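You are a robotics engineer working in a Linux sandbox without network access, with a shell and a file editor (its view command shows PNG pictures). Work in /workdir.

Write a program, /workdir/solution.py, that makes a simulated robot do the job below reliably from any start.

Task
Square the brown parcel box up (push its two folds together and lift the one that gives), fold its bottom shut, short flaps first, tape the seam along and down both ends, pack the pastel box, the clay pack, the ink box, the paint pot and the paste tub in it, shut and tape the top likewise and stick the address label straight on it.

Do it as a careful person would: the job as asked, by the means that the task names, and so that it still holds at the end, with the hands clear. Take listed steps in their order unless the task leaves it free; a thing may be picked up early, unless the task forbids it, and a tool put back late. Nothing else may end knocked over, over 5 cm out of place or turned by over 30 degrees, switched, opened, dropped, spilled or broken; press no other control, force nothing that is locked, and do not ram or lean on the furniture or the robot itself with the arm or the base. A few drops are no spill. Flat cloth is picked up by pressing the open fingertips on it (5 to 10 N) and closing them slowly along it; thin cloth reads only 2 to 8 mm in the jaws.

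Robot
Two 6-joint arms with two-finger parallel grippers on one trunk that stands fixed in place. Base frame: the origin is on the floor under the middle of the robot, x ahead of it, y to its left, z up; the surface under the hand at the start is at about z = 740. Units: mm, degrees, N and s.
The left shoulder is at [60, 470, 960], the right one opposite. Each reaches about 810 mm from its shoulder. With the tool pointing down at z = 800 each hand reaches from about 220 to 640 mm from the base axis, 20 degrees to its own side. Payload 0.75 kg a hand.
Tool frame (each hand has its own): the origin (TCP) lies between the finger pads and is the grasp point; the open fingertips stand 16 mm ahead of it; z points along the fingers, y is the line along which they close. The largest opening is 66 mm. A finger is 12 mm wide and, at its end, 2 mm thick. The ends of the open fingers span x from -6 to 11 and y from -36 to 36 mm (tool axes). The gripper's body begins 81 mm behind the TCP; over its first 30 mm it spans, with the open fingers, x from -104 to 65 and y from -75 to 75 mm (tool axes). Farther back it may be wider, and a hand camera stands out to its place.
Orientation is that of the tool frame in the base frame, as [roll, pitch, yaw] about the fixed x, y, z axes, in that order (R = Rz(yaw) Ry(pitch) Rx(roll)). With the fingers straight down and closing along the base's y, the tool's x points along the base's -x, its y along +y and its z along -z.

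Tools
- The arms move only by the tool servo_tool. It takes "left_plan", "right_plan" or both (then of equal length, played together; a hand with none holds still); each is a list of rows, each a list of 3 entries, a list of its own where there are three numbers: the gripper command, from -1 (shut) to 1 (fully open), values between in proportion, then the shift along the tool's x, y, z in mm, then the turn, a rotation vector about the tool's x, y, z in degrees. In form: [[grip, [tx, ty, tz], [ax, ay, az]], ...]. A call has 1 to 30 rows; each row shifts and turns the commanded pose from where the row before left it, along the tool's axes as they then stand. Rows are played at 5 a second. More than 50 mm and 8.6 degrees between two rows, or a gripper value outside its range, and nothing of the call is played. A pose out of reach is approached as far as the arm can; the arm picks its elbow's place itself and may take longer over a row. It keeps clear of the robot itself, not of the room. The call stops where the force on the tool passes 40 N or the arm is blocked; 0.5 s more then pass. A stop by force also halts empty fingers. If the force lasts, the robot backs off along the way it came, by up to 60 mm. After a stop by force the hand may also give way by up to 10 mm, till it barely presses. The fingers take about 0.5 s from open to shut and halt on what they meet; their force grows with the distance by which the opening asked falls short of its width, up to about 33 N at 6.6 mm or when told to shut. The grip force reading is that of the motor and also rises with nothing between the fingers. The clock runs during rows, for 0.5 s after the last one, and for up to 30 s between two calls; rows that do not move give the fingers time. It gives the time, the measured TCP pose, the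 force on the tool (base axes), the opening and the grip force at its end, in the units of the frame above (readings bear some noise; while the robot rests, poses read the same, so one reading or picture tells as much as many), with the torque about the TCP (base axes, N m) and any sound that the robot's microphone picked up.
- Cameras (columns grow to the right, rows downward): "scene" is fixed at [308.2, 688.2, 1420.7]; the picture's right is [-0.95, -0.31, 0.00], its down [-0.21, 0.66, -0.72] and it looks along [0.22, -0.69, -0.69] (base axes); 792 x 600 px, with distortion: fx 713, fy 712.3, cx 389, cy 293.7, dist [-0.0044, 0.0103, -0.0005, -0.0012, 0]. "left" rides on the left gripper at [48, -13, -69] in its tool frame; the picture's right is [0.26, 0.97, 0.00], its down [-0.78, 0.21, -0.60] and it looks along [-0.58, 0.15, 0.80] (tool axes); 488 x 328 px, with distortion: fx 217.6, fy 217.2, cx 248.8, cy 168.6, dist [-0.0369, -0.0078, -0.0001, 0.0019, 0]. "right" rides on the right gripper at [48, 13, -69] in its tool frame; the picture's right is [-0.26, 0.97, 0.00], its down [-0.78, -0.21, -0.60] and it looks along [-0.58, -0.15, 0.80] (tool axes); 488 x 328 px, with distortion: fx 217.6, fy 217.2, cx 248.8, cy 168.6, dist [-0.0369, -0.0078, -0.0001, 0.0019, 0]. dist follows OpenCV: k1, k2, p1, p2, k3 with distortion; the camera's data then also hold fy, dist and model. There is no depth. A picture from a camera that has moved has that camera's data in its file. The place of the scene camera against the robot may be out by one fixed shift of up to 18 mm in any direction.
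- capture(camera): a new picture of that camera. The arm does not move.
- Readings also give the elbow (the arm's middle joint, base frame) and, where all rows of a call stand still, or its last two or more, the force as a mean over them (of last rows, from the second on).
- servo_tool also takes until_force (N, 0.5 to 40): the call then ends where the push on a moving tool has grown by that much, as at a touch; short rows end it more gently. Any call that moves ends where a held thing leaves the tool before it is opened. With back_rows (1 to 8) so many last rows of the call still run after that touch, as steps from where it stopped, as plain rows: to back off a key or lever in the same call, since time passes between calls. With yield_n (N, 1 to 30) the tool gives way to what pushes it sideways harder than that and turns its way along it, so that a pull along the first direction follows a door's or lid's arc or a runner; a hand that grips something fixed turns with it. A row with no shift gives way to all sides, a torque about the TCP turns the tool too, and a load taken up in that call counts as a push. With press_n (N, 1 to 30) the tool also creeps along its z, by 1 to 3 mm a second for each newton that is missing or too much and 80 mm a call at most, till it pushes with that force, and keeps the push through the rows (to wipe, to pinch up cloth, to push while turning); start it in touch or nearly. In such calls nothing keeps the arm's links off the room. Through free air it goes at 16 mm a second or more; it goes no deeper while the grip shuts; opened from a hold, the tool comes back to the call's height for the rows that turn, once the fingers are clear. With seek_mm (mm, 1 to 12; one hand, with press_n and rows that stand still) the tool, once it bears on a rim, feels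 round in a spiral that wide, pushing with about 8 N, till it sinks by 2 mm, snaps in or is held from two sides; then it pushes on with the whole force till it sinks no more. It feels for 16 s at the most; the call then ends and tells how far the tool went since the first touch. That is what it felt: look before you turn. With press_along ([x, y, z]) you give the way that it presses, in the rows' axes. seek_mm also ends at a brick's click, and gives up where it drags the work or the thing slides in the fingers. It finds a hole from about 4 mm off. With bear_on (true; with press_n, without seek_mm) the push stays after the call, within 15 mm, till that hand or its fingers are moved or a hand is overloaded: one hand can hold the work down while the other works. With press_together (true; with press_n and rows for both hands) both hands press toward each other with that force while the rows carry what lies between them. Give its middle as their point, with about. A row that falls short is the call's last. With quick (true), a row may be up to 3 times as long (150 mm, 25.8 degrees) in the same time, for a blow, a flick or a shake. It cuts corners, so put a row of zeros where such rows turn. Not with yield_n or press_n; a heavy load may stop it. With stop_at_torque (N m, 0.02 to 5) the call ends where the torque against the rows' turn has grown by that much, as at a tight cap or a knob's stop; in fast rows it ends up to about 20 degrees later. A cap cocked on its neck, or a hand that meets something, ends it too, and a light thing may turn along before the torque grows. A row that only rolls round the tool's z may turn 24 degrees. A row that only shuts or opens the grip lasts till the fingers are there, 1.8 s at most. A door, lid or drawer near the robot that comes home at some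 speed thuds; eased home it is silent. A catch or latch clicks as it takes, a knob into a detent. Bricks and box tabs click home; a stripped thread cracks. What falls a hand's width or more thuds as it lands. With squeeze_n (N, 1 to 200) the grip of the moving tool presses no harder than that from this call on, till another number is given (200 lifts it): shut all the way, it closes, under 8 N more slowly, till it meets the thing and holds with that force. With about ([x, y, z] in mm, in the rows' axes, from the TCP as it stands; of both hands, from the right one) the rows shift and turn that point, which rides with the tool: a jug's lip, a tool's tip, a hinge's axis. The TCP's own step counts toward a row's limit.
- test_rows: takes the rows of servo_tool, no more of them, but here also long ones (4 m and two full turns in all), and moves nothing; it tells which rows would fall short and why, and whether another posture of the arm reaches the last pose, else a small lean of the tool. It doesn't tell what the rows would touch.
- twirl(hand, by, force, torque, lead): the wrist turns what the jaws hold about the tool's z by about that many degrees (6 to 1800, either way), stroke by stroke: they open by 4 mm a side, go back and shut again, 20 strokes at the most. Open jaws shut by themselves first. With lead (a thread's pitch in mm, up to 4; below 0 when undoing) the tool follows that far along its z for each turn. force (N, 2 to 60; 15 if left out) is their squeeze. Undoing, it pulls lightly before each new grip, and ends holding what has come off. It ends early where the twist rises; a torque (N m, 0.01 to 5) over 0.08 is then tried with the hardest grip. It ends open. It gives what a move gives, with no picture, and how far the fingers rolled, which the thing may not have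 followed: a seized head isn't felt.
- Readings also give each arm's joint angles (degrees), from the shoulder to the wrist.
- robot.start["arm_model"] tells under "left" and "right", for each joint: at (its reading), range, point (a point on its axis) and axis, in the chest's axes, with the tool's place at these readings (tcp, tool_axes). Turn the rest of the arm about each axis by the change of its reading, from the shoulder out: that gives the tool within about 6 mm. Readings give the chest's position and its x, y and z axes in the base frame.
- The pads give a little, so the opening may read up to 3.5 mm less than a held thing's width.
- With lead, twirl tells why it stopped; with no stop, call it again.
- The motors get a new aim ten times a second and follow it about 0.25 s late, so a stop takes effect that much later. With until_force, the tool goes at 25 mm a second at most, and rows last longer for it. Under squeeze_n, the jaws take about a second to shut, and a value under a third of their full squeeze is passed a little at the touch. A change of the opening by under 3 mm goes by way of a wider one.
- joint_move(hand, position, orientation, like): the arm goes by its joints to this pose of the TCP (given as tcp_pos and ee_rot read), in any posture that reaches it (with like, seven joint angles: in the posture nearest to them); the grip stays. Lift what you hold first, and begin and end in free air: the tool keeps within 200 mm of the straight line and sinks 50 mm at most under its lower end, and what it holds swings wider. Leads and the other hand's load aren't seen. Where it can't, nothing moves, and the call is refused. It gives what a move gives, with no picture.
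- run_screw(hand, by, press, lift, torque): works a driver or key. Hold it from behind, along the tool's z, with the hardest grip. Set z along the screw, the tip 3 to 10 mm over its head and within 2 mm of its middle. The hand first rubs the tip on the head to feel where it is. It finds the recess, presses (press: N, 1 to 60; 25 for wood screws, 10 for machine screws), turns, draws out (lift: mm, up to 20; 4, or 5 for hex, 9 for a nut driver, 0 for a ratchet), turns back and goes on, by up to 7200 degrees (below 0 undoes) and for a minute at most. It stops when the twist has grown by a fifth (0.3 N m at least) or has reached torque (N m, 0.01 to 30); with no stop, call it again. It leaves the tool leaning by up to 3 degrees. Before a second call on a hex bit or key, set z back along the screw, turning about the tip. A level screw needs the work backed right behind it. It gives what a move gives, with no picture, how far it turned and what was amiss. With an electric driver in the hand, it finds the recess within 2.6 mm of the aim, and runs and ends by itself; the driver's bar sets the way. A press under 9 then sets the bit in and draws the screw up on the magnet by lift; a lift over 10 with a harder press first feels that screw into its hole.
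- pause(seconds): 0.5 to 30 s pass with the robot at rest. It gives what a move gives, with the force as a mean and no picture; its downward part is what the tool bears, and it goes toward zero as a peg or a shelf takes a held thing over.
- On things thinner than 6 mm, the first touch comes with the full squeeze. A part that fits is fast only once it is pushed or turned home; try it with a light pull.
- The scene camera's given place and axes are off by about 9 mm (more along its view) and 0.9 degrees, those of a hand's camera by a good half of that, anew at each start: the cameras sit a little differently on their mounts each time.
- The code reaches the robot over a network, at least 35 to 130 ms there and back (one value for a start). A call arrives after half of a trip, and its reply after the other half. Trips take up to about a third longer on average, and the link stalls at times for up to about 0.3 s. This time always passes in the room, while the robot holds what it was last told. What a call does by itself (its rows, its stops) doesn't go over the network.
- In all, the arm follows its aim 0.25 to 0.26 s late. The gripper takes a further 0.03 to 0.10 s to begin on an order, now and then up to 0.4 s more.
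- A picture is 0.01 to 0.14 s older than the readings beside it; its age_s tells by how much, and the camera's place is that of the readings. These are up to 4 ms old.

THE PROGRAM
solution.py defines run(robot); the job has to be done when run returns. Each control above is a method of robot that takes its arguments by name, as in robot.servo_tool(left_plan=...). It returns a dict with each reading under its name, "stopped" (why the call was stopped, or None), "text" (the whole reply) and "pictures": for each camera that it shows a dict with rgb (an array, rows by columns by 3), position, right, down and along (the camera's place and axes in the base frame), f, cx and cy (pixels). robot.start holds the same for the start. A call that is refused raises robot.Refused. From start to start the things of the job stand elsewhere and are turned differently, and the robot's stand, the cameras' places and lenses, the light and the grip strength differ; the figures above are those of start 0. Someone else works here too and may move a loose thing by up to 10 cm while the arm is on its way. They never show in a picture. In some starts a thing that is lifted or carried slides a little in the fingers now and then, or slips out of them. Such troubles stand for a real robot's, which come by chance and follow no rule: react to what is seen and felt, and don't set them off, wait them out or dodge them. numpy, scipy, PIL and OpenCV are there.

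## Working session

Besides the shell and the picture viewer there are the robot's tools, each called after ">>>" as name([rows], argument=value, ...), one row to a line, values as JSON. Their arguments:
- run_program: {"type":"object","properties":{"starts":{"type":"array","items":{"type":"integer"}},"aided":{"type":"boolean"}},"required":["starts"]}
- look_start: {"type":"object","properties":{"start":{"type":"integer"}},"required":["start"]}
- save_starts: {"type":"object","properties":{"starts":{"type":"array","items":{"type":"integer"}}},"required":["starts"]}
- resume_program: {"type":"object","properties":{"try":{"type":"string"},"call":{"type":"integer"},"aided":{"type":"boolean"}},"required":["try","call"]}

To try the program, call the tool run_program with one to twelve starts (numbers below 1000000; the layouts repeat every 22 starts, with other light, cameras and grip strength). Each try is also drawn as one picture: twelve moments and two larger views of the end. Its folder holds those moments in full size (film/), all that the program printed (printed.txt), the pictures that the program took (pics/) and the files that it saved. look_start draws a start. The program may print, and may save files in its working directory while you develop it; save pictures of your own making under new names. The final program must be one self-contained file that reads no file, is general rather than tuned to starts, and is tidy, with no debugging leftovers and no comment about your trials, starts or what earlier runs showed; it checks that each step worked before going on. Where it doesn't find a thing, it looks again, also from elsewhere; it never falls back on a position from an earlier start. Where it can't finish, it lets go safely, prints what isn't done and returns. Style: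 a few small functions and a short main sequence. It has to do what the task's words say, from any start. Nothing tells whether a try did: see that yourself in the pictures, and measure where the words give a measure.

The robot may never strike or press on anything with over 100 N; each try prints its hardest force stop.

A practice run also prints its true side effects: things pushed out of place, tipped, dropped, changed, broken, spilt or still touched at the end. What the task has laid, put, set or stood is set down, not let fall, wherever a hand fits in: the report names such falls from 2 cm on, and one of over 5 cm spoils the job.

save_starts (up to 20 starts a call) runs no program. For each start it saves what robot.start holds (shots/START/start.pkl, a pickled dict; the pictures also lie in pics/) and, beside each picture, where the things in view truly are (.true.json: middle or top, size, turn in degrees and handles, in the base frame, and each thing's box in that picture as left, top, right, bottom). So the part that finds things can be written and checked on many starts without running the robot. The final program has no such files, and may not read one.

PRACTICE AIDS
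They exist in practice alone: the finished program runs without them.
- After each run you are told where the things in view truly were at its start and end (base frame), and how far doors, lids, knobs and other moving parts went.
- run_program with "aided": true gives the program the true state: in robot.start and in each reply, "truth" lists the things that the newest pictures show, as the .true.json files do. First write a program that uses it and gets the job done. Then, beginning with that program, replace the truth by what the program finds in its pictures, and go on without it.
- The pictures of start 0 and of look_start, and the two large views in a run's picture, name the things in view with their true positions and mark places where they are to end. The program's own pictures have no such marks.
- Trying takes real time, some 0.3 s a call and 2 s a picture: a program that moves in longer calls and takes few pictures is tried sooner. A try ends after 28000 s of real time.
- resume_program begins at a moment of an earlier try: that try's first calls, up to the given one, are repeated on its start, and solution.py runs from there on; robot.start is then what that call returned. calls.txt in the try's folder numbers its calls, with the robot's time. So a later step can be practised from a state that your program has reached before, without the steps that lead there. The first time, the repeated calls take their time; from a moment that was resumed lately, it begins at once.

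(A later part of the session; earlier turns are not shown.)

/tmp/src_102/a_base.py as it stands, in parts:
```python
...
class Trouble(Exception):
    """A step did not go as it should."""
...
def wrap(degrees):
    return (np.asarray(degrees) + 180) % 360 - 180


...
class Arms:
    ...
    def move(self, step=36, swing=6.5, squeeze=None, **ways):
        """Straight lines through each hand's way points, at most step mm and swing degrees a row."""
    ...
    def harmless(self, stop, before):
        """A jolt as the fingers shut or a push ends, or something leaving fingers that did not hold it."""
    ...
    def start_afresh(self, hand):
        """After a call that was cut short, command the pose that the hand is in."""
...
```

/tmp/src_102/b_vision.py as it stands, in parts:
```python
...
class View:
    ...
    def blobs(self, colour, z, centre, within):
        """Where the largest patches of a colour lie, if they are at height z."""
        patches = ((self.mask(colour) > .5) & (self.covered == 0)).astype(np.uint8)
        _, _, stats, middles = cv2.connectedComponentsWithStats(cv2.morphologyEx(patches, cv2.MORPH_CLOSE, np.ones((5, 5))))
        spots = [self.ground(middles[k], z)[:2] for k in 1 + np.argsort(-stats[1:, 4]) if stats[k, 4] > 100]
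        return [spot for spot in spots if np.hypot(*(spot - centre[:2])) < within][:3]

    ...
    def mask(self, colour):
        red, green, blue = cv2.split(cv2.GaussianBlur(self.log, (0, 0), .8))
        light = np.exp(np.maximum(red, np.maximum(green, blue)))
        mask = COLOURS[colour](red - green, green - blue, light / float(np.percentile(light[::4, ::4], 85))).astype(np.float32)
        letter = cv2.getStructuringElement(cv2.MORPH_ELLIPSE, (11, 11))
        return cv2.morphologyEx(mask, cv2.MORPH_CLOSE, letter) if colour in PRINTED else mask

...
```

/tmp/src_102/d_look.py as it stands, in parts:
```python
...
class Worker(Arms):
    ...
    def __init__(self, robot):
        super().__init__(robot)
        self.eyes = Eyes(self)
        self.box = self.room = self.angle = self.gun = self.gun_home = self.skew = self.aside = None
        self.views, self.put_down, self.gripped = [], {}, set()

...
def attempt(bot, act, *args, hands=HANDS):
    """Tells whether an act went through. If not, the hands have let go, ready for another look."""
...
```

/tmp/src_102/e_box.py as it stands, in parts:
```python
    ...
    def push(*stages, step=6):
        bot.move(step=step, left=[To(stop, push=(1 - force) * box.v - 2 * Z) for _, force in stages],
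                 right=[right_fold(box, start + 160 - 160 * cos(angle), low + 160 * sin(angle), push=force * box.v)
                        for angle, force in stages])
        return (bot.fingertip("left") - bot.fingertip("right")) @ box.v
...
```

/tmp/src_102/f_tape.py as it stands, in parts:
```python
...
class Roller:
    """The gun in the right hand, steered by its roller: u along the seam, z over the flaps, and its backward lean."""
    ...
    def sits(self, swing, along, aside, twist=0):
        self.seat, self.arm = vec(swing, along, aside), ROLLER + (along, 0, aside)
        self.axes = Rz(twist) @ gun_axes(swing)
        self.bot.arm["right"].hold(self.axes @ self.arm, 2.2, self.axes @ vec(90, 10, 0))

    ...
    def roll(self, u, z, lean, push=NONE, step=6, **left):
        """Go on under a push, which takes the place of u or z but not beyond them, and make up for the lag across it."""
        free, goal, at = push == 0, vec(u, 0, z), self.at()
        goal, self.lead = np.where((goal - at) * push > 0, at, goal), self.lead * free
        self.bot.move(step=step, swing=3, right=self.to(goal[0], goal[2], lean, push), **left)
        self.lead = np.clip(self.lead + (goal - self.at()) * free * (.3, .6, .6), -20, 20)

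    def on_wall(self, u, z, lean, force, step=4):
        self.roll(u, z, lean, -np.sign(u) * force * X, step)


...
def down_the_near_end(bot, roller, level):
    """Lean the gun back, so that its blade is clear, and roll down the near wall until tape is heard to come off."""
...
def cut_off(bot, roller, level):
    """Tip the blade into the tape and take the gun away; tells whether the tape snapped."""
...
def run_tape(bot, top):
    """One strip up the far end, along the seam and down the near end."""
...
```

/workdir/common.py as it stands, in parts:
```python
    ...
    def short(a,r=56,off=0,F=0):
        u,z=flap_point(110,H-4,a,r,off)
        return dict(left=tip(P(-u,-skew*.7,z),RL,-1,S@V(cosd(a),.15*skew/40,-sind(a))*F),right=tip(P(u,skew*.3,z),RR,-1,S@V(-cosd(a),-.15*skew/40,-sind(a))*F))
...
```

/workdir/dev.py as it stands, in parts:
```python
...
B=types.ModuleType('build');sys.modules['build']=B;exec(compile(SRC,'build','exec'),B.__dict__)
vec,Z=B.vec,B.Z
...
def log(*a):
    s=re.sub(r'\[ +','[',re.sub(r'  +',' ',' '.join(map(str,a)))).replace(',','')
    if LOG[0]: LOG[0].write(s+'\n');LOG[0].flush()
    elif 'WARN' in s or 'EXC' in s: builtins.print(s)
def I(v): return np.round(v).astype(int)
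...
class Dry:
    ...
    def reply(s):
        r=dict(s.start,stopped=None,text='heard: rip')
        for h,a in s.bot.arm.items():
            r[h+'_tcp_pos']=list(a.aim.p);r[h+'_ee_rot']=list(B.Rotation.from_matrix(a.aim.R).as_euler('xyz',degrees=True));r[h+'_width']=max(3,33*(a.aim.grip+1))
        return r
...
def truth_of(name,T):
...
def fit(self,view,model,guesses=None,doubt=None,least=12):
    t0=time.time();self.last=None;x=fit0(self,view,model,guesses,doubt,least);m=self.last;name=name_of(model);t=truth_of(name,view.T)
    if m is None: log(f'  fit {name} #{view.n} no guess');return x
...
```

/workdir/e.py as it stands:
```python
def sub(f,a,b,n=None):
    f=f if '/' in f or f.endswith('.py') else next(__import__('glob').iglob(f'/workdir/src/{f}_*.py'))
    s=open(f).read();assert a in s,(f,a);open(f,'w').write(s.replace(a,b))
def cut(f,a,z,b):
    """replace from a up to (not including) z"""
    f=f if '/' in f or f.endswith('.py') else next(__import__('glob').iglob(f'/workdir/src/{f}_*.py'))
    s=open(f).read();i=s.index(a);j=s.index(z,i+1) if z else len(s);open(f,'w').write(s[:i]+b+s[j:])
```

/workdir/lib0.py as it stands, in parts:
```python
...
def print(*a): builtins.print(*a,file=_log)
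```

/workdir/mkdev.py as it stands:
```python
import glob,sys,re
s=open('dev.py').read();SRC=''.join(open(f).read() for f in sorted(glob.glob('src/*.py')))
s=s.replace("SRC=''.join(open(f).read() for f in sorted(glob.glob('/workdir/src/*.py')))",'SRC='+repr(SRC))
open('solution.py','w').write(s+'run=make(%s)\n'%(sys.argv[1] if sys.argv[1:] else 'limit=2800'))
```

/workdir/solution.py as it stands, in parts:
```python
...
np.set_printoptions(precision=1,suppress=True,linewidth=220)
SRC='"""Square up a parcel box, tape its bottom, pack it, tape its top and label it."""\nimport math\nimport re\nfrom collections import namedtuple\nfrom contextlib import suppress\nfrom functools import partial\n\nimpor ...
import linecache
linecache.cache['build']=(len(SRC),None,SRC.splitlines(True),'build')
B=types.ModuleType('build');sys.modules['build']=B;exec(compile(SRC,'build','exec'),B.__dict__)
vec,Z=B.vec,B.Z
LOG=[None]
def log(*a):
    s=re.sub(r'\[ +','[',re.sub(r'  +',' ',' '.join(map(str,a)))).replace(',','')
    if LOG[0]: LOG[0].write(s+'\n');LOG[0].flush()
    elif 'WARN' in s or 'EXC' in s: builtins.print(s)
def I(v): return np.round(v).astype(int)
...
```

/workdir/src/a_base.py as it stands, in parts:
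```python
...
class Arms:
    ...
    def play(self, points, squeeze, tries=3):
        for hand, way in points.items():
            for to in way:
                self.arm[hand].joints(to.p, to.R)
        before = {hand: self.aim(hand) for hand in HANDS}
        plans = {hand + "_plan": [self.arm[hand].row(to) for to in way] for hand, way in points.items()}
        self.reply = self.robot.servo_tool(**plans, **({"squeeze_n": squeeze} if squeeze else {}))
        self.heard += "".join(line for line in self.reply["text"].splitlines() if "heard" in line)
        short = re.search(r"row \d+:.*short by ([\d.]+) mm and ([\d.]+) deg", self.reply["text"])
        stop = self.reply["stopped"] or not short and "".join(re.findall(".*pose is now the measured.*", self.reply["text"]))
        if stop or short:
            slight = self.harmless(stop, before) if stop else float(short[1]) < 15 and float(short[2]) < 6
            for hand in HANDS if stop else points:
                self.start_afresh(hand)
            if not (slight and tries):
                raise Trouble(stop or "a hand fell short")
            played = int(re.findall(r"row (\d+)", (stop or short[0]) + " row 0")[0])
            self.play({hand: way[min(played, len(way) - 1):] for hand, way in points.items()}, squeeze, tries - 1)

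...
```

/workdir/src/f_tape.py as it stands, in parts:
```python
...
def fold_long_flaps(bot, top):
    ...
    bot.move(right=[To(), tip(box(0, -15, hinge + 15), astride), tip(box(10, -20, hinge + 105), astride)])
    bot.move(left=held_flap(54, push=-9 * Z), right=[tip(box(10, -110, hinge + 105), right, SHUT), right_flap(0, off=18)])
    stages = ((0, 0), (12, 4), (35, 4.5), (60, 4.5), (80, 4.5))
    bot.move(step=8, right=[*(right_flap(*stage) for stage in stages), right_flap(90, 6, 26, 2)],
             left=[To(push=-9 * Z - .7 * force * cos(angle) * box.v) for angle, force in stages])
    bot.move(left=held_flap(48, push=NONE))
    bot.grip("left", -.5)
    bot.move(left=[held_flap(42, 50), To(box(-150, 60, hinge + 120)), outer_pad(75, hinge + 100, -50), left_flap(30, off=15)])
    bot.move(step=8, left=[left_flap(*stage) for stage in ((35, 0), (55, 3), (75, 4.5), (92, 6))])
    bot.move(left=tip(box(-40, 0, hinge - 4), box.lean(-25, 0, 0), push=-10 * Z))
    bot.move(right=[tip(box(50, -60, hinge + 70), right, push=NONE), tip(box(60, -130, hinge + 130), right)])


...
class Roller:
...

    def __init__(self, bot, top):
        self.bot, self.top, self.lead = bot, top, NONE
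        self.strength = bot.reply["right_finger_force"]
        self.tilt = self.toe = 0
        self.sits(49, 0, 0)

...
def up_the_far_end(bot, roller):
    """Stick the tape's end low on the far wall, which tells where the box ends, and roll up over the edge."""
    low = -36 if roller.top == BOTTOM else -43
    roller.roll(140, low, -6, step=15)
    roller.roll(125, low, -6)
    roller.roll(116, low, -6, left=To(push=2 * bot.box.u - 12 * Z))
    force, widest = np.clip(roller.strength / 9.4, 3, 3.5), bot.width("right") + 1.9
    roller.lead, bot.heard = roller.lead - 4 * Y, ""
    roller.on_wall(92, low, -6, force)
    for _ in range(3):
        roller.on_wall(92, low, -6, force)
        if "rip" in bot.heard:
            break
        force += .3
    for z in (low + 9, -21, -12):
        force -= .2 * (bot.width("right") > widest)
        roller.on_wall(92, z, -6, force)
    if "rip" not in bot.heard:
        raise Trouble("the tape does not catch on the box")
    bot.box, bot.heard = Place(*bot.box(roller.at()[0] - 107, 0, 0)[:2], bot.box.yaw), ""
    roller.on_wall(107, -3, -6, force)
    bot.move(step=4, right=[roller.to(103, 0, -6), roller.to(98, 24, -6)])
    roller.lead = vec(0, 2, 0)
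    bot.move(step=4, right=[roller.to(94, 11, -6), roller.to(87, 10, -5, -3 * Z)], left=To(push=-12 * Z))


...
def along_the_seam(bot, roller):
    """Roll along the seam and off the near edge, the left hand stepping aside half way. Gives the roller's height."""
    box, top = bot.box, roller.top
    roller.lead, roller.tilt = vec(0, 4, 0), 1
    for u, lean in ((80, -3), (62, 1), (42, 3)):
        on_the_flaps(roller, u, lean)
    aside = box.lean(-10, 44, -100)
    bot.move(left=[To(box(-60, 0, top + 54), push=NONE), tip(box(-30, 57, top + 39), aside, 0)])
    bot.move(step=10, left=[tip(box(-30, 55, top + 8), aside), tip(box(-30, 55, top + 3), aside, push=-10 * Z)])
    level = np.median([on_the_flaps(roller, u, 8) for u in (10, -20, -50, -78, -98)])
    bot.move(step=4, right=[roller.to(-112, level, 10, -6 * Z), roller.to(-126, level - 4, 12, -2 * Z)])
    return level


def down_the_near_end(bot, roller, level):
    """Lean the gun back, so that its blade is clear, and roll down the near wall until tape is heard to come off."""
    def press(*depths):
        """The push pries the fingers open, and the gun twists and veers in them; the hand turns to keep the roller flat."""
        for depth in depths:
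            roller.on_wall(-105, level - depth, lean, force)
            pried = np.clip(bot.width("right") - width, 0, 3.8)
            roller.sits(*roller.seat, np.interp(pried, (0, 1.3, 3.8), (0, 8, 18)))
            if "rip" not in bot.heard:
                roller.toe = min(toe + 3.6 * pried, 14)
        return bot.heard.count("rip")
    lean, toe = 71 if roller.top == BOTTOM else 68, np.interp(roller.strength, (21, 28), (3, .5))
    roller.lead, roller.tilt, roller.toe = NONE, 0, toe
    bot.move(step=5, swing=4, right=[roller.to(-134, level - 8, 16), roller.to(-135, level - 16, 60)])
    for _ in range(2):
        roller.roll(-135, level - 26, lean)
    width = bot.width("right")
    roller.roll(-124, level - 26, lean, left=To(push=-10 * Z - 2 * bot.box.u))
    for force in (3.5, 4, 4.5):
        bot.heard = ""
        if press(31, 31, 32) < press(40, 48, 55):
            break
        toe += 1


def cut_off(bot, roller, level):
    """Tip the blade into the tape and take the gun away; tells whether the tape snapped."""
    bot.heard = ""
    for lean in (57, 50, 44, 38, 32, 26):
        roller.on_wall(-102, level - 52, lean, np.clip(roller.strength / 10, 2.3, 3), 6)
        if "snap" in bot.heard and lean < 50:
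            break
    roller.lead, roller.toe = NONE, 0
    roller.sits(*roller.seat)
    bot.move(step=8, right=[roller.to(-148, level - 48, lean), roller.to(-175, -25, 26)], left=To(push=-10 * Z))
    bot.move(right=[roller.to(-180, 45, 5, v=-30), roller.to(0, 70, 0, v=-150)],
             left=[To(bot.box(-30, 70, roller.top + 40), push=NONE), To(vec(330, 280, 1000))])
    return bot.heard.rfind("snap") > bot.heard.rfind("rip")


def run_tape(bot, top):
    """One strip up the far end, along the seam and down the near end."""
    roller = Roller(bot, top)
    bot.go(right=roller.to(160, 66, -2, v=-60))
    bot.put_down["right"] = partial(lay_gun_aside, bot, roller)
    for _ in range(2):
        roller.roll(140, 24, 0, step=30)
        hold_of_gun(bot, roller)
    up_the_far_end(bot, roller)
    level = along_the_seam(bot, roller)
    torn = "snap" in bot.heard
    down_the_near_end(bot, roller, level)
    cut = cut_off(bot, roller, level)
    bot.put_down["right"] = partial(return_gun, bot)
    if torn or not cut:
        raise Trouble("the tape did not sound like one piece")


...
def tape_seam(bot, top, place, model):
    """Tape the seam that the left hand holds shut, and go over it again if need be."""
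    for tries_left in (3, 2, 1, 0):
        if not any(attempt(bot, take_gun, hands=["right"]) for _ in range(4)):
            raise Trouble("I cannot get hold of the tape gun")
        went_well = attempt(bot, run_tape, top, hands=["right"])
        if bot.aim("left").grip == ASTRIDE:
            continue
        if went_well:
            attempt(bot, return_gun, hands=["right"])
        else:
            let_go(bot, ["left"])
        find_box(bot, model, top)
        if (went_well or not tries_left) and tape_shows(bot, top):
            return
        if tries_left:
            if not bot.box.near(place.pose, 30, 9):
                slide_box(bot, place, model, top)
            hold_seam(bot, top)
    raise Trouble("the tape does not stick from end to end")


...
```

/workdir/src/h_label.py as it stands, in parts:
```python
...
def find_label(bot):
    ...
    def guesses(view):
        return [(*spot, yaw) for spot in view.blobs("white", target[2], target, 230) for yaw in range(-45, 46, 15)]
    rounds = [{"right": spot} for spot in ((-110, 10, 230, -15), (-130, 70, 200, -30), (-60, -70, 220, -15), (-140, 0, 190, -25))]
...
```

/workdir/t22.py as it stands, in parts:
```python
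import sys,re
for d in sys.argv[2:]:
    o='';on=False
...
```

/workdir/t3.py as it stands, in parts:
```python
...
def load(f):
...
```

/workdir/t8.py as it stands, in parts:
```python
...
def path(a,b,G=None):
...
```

```bash
cd /workdir && cat > /tmp/p.py <<'E'
from e import *
sub('f','''    def __init__(self, bot, top):
        self.bot, self.top, self.lead = bot, top, NONE
        self.strength = bot.reply["right_finger_force"]
''','''    def __init__(self, bot, top, again):
        self.bot, self.top, self.lead = bot, top, NONE
        self.strength = bot.reply["right_finger_force"]
        self.near_edge = -103 - self.strength / 2 + 5 * (top == BOTTOM) + 5 * again
''')
sub('f','''    force, widest = np.clip(roller.strength / 9.4, 3, 3.5), bot.width("right") + 1.9''','''    force, width = np.clip(roller.strength / 9.4, 3, 3.5), bot.width("right")''')
sub('f','''(bot.width("right") > widest)''','''(bot.width("right") > width + 1.9)''')
sub('f','''    roller.on_wall(107, -3, -6, force)
''','''    # The more the gun gives in the fingers, the less far from here the near edge is.
    roller.near_edge = np.clip(roller.near_edge + 5.5 * (bot.width("right") - width), -110, -92)
    roller.on_wall(107, -3, -6, force)
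''')
sub('f','''    box, top = bot.box, roller.top
    roller.lead, roller.tilt = vec(0, 4, 0), 1''','''    box, top, edge = bot.box, roller.top, roller.near_edge
    roller.lead, roller.tilt = vec(0, 4, 0), 1''')
sub('f','for u in (10, -20, -50, -78, -98)])','for u in (10, -20, -48, edge + 34, edge + 14)])')
sub('f','[roller.to(-112, level, 10, -6 * Z), roller.to(-126, level - 4, 12, -2 * Z)]','[roller.to(edge, level, 10, -6 * Z), roller.to(edge - 14, level - 4, 12, -2 * Z)]')
cut('f','def down_the_near_end(','def cut_off(','''def down_the_near_end(bot, roller, level):
    """Lean the gun back close by the edge, so that its blade is clear, and roll down the wall until tape is heard to come off."""
    def press(*depths):
        """The push pries the fingers open, and the gun twists and veers in them; the hand turns to keep the roller flat."""
        for depth in depths:
            roller.on_wall(-103, level - depth, lean, force)
            pried = bot.width("right") - width
            roller.sits(*roller.seat, np.interp(pried, (0, 1.3, 3.8), (0, 8, 18)))
            roller.toe = np.interp(pried, (.3, 1.5, 3.8), (0, 2.5, 11))
        return bot.heard.count("rip")
    lean, u = 71 if roller.top == BOTTOM else 68, roller.near_edge - 23
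    roller.lead, roller.tilt = NONE, 0
    bot.move(step=5, swing=4, right=[roller.to(u + 1, level - 8, 16), roller.to(u, level - 16, 60)])
    width = bot.width("right")
    for _ in range(2):
        roller.roll(u, level - 26, lean)
    roller.roll(max(u + 2, -124), level - 26, lean, left=To(push=-10 * Z - 2 * bot.box.u))
    for force in (3.5, 4.2):
        if press(31, 31, 32) < press(40, 48, 55):
            break


''')
sub('f','def run_tape(bot, top):','def run_tape(bot, top, again):')
sub('f','roller = Roller(bot, top)','roller = Roller(bot, top, again)')
sub('f','attempt(bot, run_tape, top, hands','attempt(bot, run_tape, top, tries_left < 3, hands')
sub('f','(75, 4.5), (92, 6))','(75, 4.5), (89, 5))')
sub('a','''            slight = self.harmless(stop, before) if stop else float(short[1]) < 15 and float(short[2]) < 6
            for hand in HANDS if stop else points:
                self.start_afresh(hand)
            if not (slight and tries):
                raise Trouble(stop or "a hand fell short")
            played = int(re.findall(r"row (\\d+)", (stop or short[0]) + " row 0")[0])
''','''            played = int(re.findall(r"row (\\d+)", (stop or short[0]) + " row 0")[0])
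            pushed_home = "force" in (stop or "") and any(way[-1].push.any() and played >= len(way) - 2 > 2 for way in points.values())
            slight = self.harmless(stop, before) if stop else float(short[1]) < 15 and float(short[2]) < 6
            for hand in HANDS if stop else points:
                self.start_afresh(hand)
            if pushed_home:
                return
            if not (slight and tries):
                raise Trouble(stop or "a hand fell short")
''')
sub('h','''        return [(*spot, yaw) for spot in view.blobs("white", target[2], target, 230) for yaw in range(-45, 46, 15)]''','''        """The white label may melt into a pale table; it lies on the near end of its dark feeder."""
        sheets, feeders = (view.blobs(colour, target[2], target, 230) for colour in ("white", "dark"))
        return [(*spot, yaw) for spot in sheets + [feeder - (30, 0) for feeder in feeders] for yaw in range(-45, 46, 15)]''')
E
PYTHONPATH=. python3 /tmp/p.py
cat > /tmp/t31.py <<'E'
import sys;sys.path.insert(0,'/workdir')
from t3 import *
T=vec(670,-230,815)
def case(f):
    d,w,v=load(f[:-10]+'.pkl')
    if 'find' not in d['where'] and 'look' not in d['where']: return ''
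    S,F=(v.blobs(c,815,T,230) for c in('white','dark'));t=truth_of('LABEL',d['T'])
    w.eyes.fit(v,B.LABEL,[(*s,y) for s in S+[x-(30,0) for x in F] for y in range(-45,46,15)],(12,12,6));m=w.eyes.last
    if '77' in f[:17]: cv2.imwrite(f'v/l{f[-13:-10]}.png',(v.mask('white')*255).astype(np.uint8))
    return f'{f[14:16]} {[I(x-t[:2]) for x in F]} '+('none' if m is None else f'q{m.quality:.2f} n{m.seen} {I(B.wrap(m.x[:3]-t))}')
Fs=sorted(glob.glob('runs/102_start77/ov/???_LABEL.jpg'))[:4]+sum((sorted(glob.glob(f'runs/102_start{n}/ov/???_LABEL.jpg'))[:2] for n in(85,93,96,97)),[])
print('\n'.join(Pool(2).map(case,Fs)))
d,w,v=load('runs/102_start77/ov/500.pkl')
for x,y in((235,140),(200,150),(300,150),(260,205),(330,220)): l=v.log[y-1:y+2,x-1:x+2].mean((0,1));print(x,y,'%.2f'%(l[0]-l[2]),v.rgb[y,x])
E
NOMALLOC=1 python3 /tmp/t31.py & NOMALLOC=1 python3 dry.py 20 2>&1 | cut -c1-140 | head; wait
```

```text
77 [array([ 27, -37]), array([-45,  44])] q0.65 n26 [-5 -3 -1]
77 [array([ 33, -41]), array([-173,   86]), array([ -51, -227])] q0.59 n25 [-3 -4  0]
77 [array([ 18, -36]), array([ -68, -214]), array([ -31, -268])] q0.67 n26 [-5 -5 -1]
77 [array([ 13, -49]), array([65, -1]), array([-45,  44])] q0.66 n26 [-5 -4 -1]
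85 [array([31,  4])] q0.70 n25 [0 6 0]
85 [array([18, 23])] q0.70 n25 [1 5 0]
93 [array([24,  9])] q0.68 n25 [-5  4  0]
93 [array([ 8, 29])] q0.69 n26 [-6  3  0]
96 [array([ 29, -43]), array([-179,   81]), array([68, 24])] q0.66 n23 [ 0 -1  1]
96 [array([ 28, -44]), array([-56,  31]), array([71, 22])] q0.68 n23 [ 0 -1  0]
97 [array([ 21, -18])] q0.69 n25 [-8 -5  0]
97 [array([5, 3])] q0.70 n26 [-6 -5  0]
235 140 0.08 [190 186 175]
200 150 0.08 [156 152 143]
300 150 0.51 [133 108  77]
260 205 0.45 [142 119  88]
330 220 0.48 [146 122  88]
-- 20
 WARN fold_long_flaps:20 {'arms': (0 12)}
 WARN fold_long_flaps:20 {'arms': (0 12)}
 WARN press:3 {'right stand': (-3 1)}
DONE 10s
sim s 855.2
```

```bash
cd /workdir && rm -rf /tmp/src_103; cp -r src /tmp/src_103; python3 mkdev.py "upto='tape_bottom',limit=400"
```

```text
(no output)
```

>>> run_program(starts=[51,69,61,89], aided=true)

```text
start 51: the program ran to its end; ended at 289 s after 148 calls; force stops 0; side effects: pc carton back bottom is still touched; pc carton front bottom is still touched; pc gun is still touched; picture: runs/103_start51/film.png
truly, at the start (base frame, mm): brown parcel box middle [480.0, -32.0, 742.0], turned -86.0 degrees; pastel box middle [655.0, 228.0, 757.0], turned -121.0 degrees; brown parcel box inside top [440.0, -35.0, 823.0], turned -86.0 degrees; clay pack middle [610.0, 309.0, 760.0], turned -121.0 degrees; ink box middle [544.0, 354.0, 773.0], turned -121.0 degrees; paint pot middle [555.0, 219.0, 769.0], turned -31.0 degrees; paste tub middle [495.0, 273.0, 764.0], turned -31.0 degrees; address label middle [721.0, -197.0, 815.0], turned -86.0 degrees; brown parcel box left bottom flap middle [395.0, -8.0, 748.0], turned to 0.0 degrees (shut 90.0, open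 0.0); brown parcel box front bottom flap middle [393.0, -39.0, 742.0], turned to 0.0 degrees (shut 90.0, open 0.0); brown parcel box back bottom flap middle [405.0, -198.0, 751.0], turned to 0.0 degrees (shut 90.0, open 0.0); brown parcel box left wall middle [477.0, -2.0, 748.0], turned to 2.0 degrees (shut 90.0, open 0.0); brown parcel box back wall middle [492.0, -192.0, 751.0], turned to 178.0 degrees (shut 90.0, open 0.0); brown parcel box left top flap middle [560.0, 4.0, 748.0], turned to 0.0 degrees (shut 90.0, open 0.0); brown parcel box front top flap middle [566.0, -26.0, 742.0], turned to 0.0 degrees (shut 90.0, open 0.0); brown parcel box back top flap middle [578.0, -185.0, 751.0], turned to 0.0 degrees (shut 90.0, open 0.0)
truly, at the end (base frame, mm): brown parcel box middle [456.0, -11.0, 866.0], turned 147.0 degrees; pastel box middle [655.0, 228.0, 757.0], turned -121.0 degrees; brown parcel box inside top [412.0, -80.0, 906.0], turned 147.0 degrees; clay pack middle [610.0, 309.0, 760.0], turned -121.0 degrees; ink box middle [544.0, 354.0, 773.0], turned -121.0 degrees; paint pot middle [555.0, 219.0, 769.0], turned -31.0 degrees; paste tub middle [495.0, 273.0, 764.0], turned -31.0 degrees; address label middle [721.0, -197.0, 815.0], turned -86.0 degrees; brown parcel box right bottom flap middle [350.0, -41.0, 908.0], turned to 90.0 degrees (shut 90.0, open 0.0); brown parcel box front bottom flap middle [434.0, -45.0, 912.0], turned to 90.3 degrees (shut 90.0, open 0.0); brown parcel box back bottom flap middle [387.0, -113.0, 912.0], turned to 90.3 degrees (shut 90.0, open 0.0); red tape gun middle [636.0, -371.0, 915.0], turned 0.0 degrees; brown parcel box right wall middle [317.0, -18.0, 866.0], turned to 89.0 degrees (shut 90.0, open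 0.0); brown parcel box left bottom flap middle [470.0, -117.0, 908.0], turned to 90.0 degrees (shut 90.0, open 0.0); brown parcel box back wall middle [365.0, -147.0, 866.0], turned to 91.0 degrees (shut 90.0, open 0.0); brown parcel box left wall middle [504.0, -140.0, 866.0], turned to 89.0 degrees (shut 90.0, open 0.0)
truly, parts that move: brown parcel box left bottom flap turns from 90 (shut) to 0 (open) degrees: 0 at the start, 0 to 115 on the way, 90 at the end; brown parcel box front bottom flap turns from 90 (shut) to 0 (open) degrees: 0 at the start, -4.4 to 90.3 on the way, 90.3 at the end; brown parcel box back bottom flap turns from 90 (shut) to 0 (open) degrees: 0 at the start, -8.9 to 90.3 on the way, 90.3 at the end; brown parcel box left wall turns from 90 (shut) to 0 (open) degrees: 2 at the start, 2 to 124.2 on the way, 89 at the end; brown parcel box back wall turns from 90 (shut) to 0 (open) degrees: 178 at the start, 55.8 to 178 on the way, 91 at the end; brown parcel box left top flap turns from 90 (shut) to 0 (open) degrees: 0 at the start, 0 to 0 on the way, 0 at the end; brown parcel box front top flap turns from 90 (shut) to 0 (open) degrees: 0 at the start, 0 to 2.8 on the way, 1.7 at the end; brown parcel box back top flap turns from 90 (shut) to 0 (open) degrees: 0 at the start, -3.1 to 1.7 on the way, 0.1 at the end
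EXC tape_bottom SystemError('watchdog')

start 69: the program ran to its end; ended at 290 s after 144 calls; force stops 0; side effects: pc carton back bottom is still touched; pc carton front bottom is still touched; pc gun is still touched; picture: runs/103_start69/film.png
truly, at the start (base frame, mm): brown parcel box middle [399.0, -77.0, 742.0], turned -96.0 degrees; pastel box middle [339.0, 301.0, 757.0], turned 79.0 degrees; brown parcel box inside top [360.0, -73.0, 823.0], turned -96.0 degrees; clay pack middle [409.0, 242.0, 760.0], turned 79.0 degrees; ink box middle [487.0, 222.0, 773.0], turned 79.0 degrees; paint pot middle [429.0, 345.0, 769.0], turned 169.0 degrees; paste tub middle [505.0, 315.0, 764.0], turned 169.0 degrees; address label middle [617.0, -337.0, 815.0], turned -100.0 degrees; brown parcel box left bottom flap middle [320.0, -39.0, 748.0], turned to 0.0 degrees (shut 90.0, open 0.0); brown parcel box front bottom flap middle [313.0, -68.0, 742.0], turned to 0.0 degrees (shut 90.0, open 0.0); goods tray middle [418.0, 286.0, 745.0], turned 79.0 degrees; brown parcel box left wall middle [402.0, -47.0, 748.0], turned to 2.0 degrees (shut 90.0, open 0.0); brown parcel box back bottom flap middle [297.0, -227.0, 751.0], turned to 0.0 degrees (shut 90.0, open 0.0); brown parcel box back wall middle [383.0, -236.0, 751.0], turned to 178.0 degrees (shut 90.0, open 0.0); brown parcel box left top flap middle [484.0, -55.0, 748.0], turned to 0.0 degrees (shut 90.0, open 0.0); brown parcel box front top flap middle [485.0, -85.0, 742.0], turned to 0.0 degrees (shut 90.0, open 0.0)
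truly, at the end (base frame, mm): brown parcel box middle [457.0, -27.0, 866.0], turned 145.0 degrees; pastel box middle [339.0, 301.0, 757.0], turned 79.0 degrees; brown parcel box inside top [410.0, -94.0, 906.0], turned 145.0 degrees; ink box middle [487.0, 222.0, 773.0], turned 79.0 degrees; paste tub middle [505.0, 315.0, 764.0], turned 169.0 degrees; address label middle [617.0, -337.0, 815.0], turned -100.0 degrees; brown parcel box right bottom flap middle [350.0, -52.0, 908.0], turned to 90.0 degrees (shut 90.0, open 0.0); brown parcel box front bottom flap middle [434.0, -60.0, 912.0], turned to 90.3 degrees (shut 90.0, open 0.0); brown parcel box back bottom flap middle [384.0, -126.0, 912.0], turned to 90.3 degrees (shut 90.0, open 0.0); red tape gun middle [461.0, -547.0, 770.0], turned -20.0 degrees; brown parcel box left bottom flap middle [467.0, -133.0, 908.0], turned to 90.0 degrees (shut 90.0, open 0.0); brown parcel box back wall middle [360.0, -159.0, 866.0], turned to 91.1 degrees (shut 90.0, open 0.0); brown parcel box left wall middle [500.0, -157.0, 866.0], turned to 88.9 degrees (shut 90.0, open 0.0); brown parcel box back top flap middle [360.0, -159.0, 780.0], turned to -0.3 degrees (shut 90.0, open 0.0); brown parcel box left top flap middle [500.0, -157.0, 784.0], turned to 0.0 degrees (shut 90.0, open 0.0); label feeder middle [643.0, -341.0, 777.0], turned -100.0 degrees
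truly, parts that move: brown parcel box left bottom flap turns from 90 (shut) to 0 (open) degrees: 0 at the start, 0 to 114.9 on the way, 90 at the end; brown parcel box front bottom flap turns from 90 (shut) to 0 (open) degrees: 0 at the start, -4.4 to 90.3 on the way, 90.3 at the end; brown parcel box left wall turns from 90 (shut) to 0 (open) degrees: 2 at the start, 2 to 123.5 on the way, 88.9 at the end; brown parcel box back bottom flap turns from 90 (shut) to 0 (open) degrees: 0 at the start, -9.8 to 90.3 on the way, 90.3 at the end; brown parcel box back wall turns from 90 (shut) to 0 (open) degrees: 178 at the start, 56.5 to 178 on the way, 91.1 at the end; brown parcel box left top flap turns from 90 (shut) to 0 (open) degrees: 0 at the start, 0 to 0 on the way, 0 at the end; brown parcel box front top flap turns from 90 (shut) to 0 (open) degrees: 0 at the start, -2.7 to 0.9 on the way, -2.7 at the end; brown parcel box right bottom flap turns from 90 (shut) to 0 (open) degrees: -0 at the start, -1.5 to 108.9 on the way, 90 at the end
EXC tape_bottom SystemError('watchdog')

start 61: the program ran to its end; ended at 290 s after 145 calls; force stops 0; side effects: pc carton back bottom is still touched; pc carton front bottom is still touched; pc gun is still touched; picture: runs/103_start61/film.png
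truly, at the start (base frame, mm): brown parcel box middle [421.0, -75.0, 742.0], turned -108.0 degrees; pastel box middle [516.0, 298.0, 757.0], turned -80.0 degrees; brown parcel box inside top [384.0, -63.0, 823.0], turned -108.0 degrees; clay pack middle [429.0, 328.0, 760.0], turned -80.0 degrees; ink box middle [349.0, 320.0, 773.0], turned -80.0 degrees; paint pot middle [447.0, 225.0, 769.0], turned 10.0 degrees; paste tub middle [366.0, 226.0, 764.0], turned 10.0 degrees; address label middle [623.0, -315.0, 815.0], turned -120.0 degrees; brown parcel box back bottom flap middle [290.0, -201.0, 751.0], turned to 0.0 degrees (shut 90.0, open 0.0); brown parcel box front bottom flap middle [339.0, -48.0, 742.0], turned to 0.0 degrees (shut 90.0, open 0.0); brown parcel box left bottom flap middle [352.0, -21.0, 748.0], turned to 0.0 degrees (shut 90.0, open 0.0); brown parcel box back wall middle [372.0, -227.0, 751.0], turned to 178.0 degrees (shut 90.0, open 0.0); goods tray middle [437.0, 284.0, 745.0], turned -80.0 degrees; brown parcel box left wall middle [431.0, -46.0, 748.0], turned to 2.0 degrees (shut 90.0, open 0.0); brown parcel box right bottom flap middle [284.0, -230.0, 745.0], turned to -0.0 degrees (shut 90.0, open 0.0); brown parcel box right wall middle [363.0, -256.0, 745.0], turned to 2.0 degrees (shut 90.0, open 0.0)
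truly, at the end (base frame, mm): brown parcel box middle [456.0, -12.0, 866.0], turned 146.0 degrees; pastel box middle [516.0, 298.0, 757.0], turned -80.0 degrees; brown parcel box inside top [410.0, -79.0, 906.0], turned 146.0 degrees; clay pack middle [429.0, 328.0, 760.0], turned -80.0 degrees; ink box middle [349.0, 320.0, 773.0], turned -80.0 degrees; paint pot middle [447.0, 225.0, 769.0], turned 10.0 degrees; paste tub middle [366.0, 226.0, 764.0], turned 10.0 degrees; address label middle [623.0, -315.0, 815.0], turned -120.0 degrees; brown parcel box right bottom flap middle [349.0, -39.0, 908.0], turned to 90.0 degrees (shut 90.0, open 0.0); brown parcel box back bottom flap middle [384.0, -112.0, 912.0], turned to 90.3 degrees (shut 90.0, open 0.0); brown parcel box front bottom flap middle [433.0, -45.0, 912.0], turned to 90.3 degrees (shut 90.0, open 0.0); red tape gun middle [513.0, -528.0, 920.0], turned -17.0 degrees; brown parcel box right wall middle [316.0, -15.0, 866.0], turned to 88.9 degrees (shut 90.0, open 0.0); brown parcel box back wall middle [361.0, -145.0, 866.0], turned to 91.1 degrees (shut 90.0, open 0.0); brown parcel box left bottom flap middle [468.0, -118.0, 908.0], turned to 90.0 degrees (shut 90.0, open 0.0); brown parcel box left wall middle [501.0, -142.0, 866.0], turned to 88.9 degrees (shut 90.0, open 0.0)
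truly, parts that move: brown parcel box back bottom flap turns from 90 (shut) to 0 (open) degrees: 0 at the start, -10.1 to 90.3 on the way, 90.3 at the end; brown parcel box front bottom flap turns from 90 (shut) to 0 (open) degrees: 0 at the start, -3.9 to 90.3 on the way, 90.3 at the end; brown parcel box left bottom flap turns from 90 (shut) to 0 (open) degrees: 0 at the start, -0.1 to 116.5 on the way, 90 at the end; brown parcel box back wall turns from 90 (shut) to 0 (open) degrees: 178 at the start, 55.3 to 178 on the way, 91.1 at the end; brown parcel box left wall turns from 90 (shut) to 0 (open) degrees: 2 at the start, 2 to 124.7 on the way, 88.9 at the end; brown parcel box right bottom flap turns from 90 (shut) to 0 (open) degrees: -0 at the start, -0.7 to 108.3 on the way, 90 at the end; brown parcel box right wall turns from 90 (shut) to 0 (open) degrees: 2 at the start, 2 to 124.7 on the way, 88.9 at the end; brown parcel box right top flap turns from 90 (shut) to 0 (open) degrees: -0 at the start, -0 to -0 on the way, 0 at the end
EXC tape_bottom SystemError('watchdog')

start 89: the program ran to its end; ended at 285 s after 143 calls; force stops 0; side effects: pc carton back bottom is still touched; pc carton front bottom is still touched; picture: runs/103_start89/film.png
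truly, at the start (base frame, mm): brown parcel box middle [467.0, 56.0, 742.0], turned -96.0 degrees; pastel box middle [410.0, 336.0, 757.0], turned 94.0 degrees; brown parcel box inside top [428.0, 60.0, 823.0], turned -96.0 degrees; clay pack middle [493.0, 296.0, 760.0], turned 94.0 degrees; ink box middle [573.0, 296.0, 773.0], turned 94.0 degrees; paint pot middle [486.0, 401.0, 769.0], turned -176.0 degrees; paste tub middle [567.0, 391.0, 764.0], turned -176.0 degrees; address label middle [705.0, -191.0, 815.0], turned -78.0 degrees; goods tray middle [490.0, 341.0, 745.0], turned 94.0 degrees; brown parcel box back bottom flap middle [364.0, -94.0, 751.0], turned to 0.0 degrees (shut 90.0, open 0.0); brown parcel box right bottom flap middle [365.0, -124.0, 745.0], turned to -0.0 degrees (shut 90.0, open 0.0); brown parcel box front bottom flap middle [382.0, 65.0, 742.0], turned to 0.0 degrees (shut 90.0, open 0.0); brown parcel box back wall middle [450.0, -103.0, 751.0], turned to 178.0 degrees (shut 90.0, open 0.0); brown parcel box left bottom flap middle [389.0, 95.0, 748.0], turned to 0.0 degrees (shut 90.0, open 0.0); brown parcel box right wall middle [447.0, -133.0, 745.0], turned to 2.0 degrees (shut 90.0, open 0.0); brown parcel box left wall middle [471.0, 86.0, 748.0], turned to 2.0 degrees (shut 90.0, open 0.0)
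truly, at the end (base frame, mm): brown parcel box middle [455.0, -23.0, 866.0], turned 144.0 degrees; pastel box middle [410.0, 336.0, 757.0], turned 94.0 degrees; brown parcel box inside top [408.0, -89.0, 906.0], turned 144.0 degrees; clay pack middle [493.0, 296.0, 760.0], turned 94.0 degrees; ink box middle [573.0, 296.0, 773.0], turned 94.0 degrees; paint pot middle [486.0, 401.0, 769.0], turned -176.0 degrees; paste tub middle [567.0, 391.0, 764.0], turned -176.0 degrees; address label middle [705.0, -191.0, 815.0], turned -78.0 degrees; brown parcel box right bottom flap middle [349.0, -48.0, 908.0], turned to 90.0 degrees (shut 90.0, open 0.0); brown parcel box front bottom flap middle [432.0, -56.0, 912.0], turned to 90.3 degrees (shut 90.0, open 0.0); brown parcel box back bottom flap middle [383.0, -123.0, 912.0], turned to 90.3 degrees (shut 90.0, open 0.0); brown parcel box right wall middle [316.0, -24.0, 866.0], turned to 89.7 degrees (shut 90.0, open 0.0); brown parcel box left bottom flap middle [465.0, -131.0, 908.0], turned to 90.0 degrees (shut 90.0, open 0.0); brown parcel box back wall middle [359.0, -156.0, 866.0], turned to 90.3 degrees (shut 90.0, open 0.0); red tape gun middle [542.0, -387.0, 769.0], turned -16.0 degrees; brown parcel box left wall middle [498.0, -155.0, 866.0], turned to 89.7 degrees (shut 90.0, open 0.0)
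truly, parts that move: brown parcel box back bottom flap turns from 90 (shut) to 0 (open) degrees: 0 at the start, -9.4 to 90.3 on the way, 90.3 at the end; brown parcel box right bottom flap turns from 90 (shut) to 0 (open) degrees: -0 at the start, -0.9 to 108.5 on the way, 90 at the end; brown parcel box front bottom flap turns from 90 (shut) to 0 (open) degrees: 0 at the start, -4.7 to 90.3 on the way, 90.3 at the end; brown parcel box back wall turns from 90 (shut) to 0 (open) degrees: 178 at the start, 57.8 to 178 on the way, 90.3 at the end; brown parcel box left bottom flap turns from 90 (shut) to 0 (open) degrees: 0 at the start, 0 to 114.9 on the way, 90 at the end; brown parcel box right wall turns from 90 (shut) to 0 (open) degrees: 2 at the start, 2 to 122.2 on the way, 89.7 at the end; brown parcel box left wall turns from 90 (shut) to 0 (open) degrees: 2 at the start, 2 to 122.2 on the way, 89.7 at the end; brown parcel box right top flap turns from 90 (shut) to 0 (open) degrees: -0 at the start, -0 to -0 on the way, 0 at the end
EXC tape_bottom SystemError('watchdog')
```

```bash
cd /workdir; python3 t23.py 2 '103*'; python3 t22.py 2 $(ls runs | grep 103_) 2>&1 | cut -c1-500; grep -h "NOTE tape" runs/103*/log.txt
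```

```text
(no output)
```

```bash
cd /workdir && cat > /tmp/p.py <<'E'
from e import *
sub('d','''
    def note(self, *what):
        pass
''','')
cut('f','    bot.note("tape"','    return not any(value < .15','')
E
PYTHONPATH=. python3 /tmp/p.py; cat src/*.py > solution.py; rm -rf /tmp/src_104; cp -r src /tmp/src_104; grep -n "note\|open(" solution.py; NOMALLOC=1 python3 dry.py 20 2>&1 | tail -2
```

```text
993:def crack_open(bot, lean, height):
DONE 8s
sim s 855.2
```

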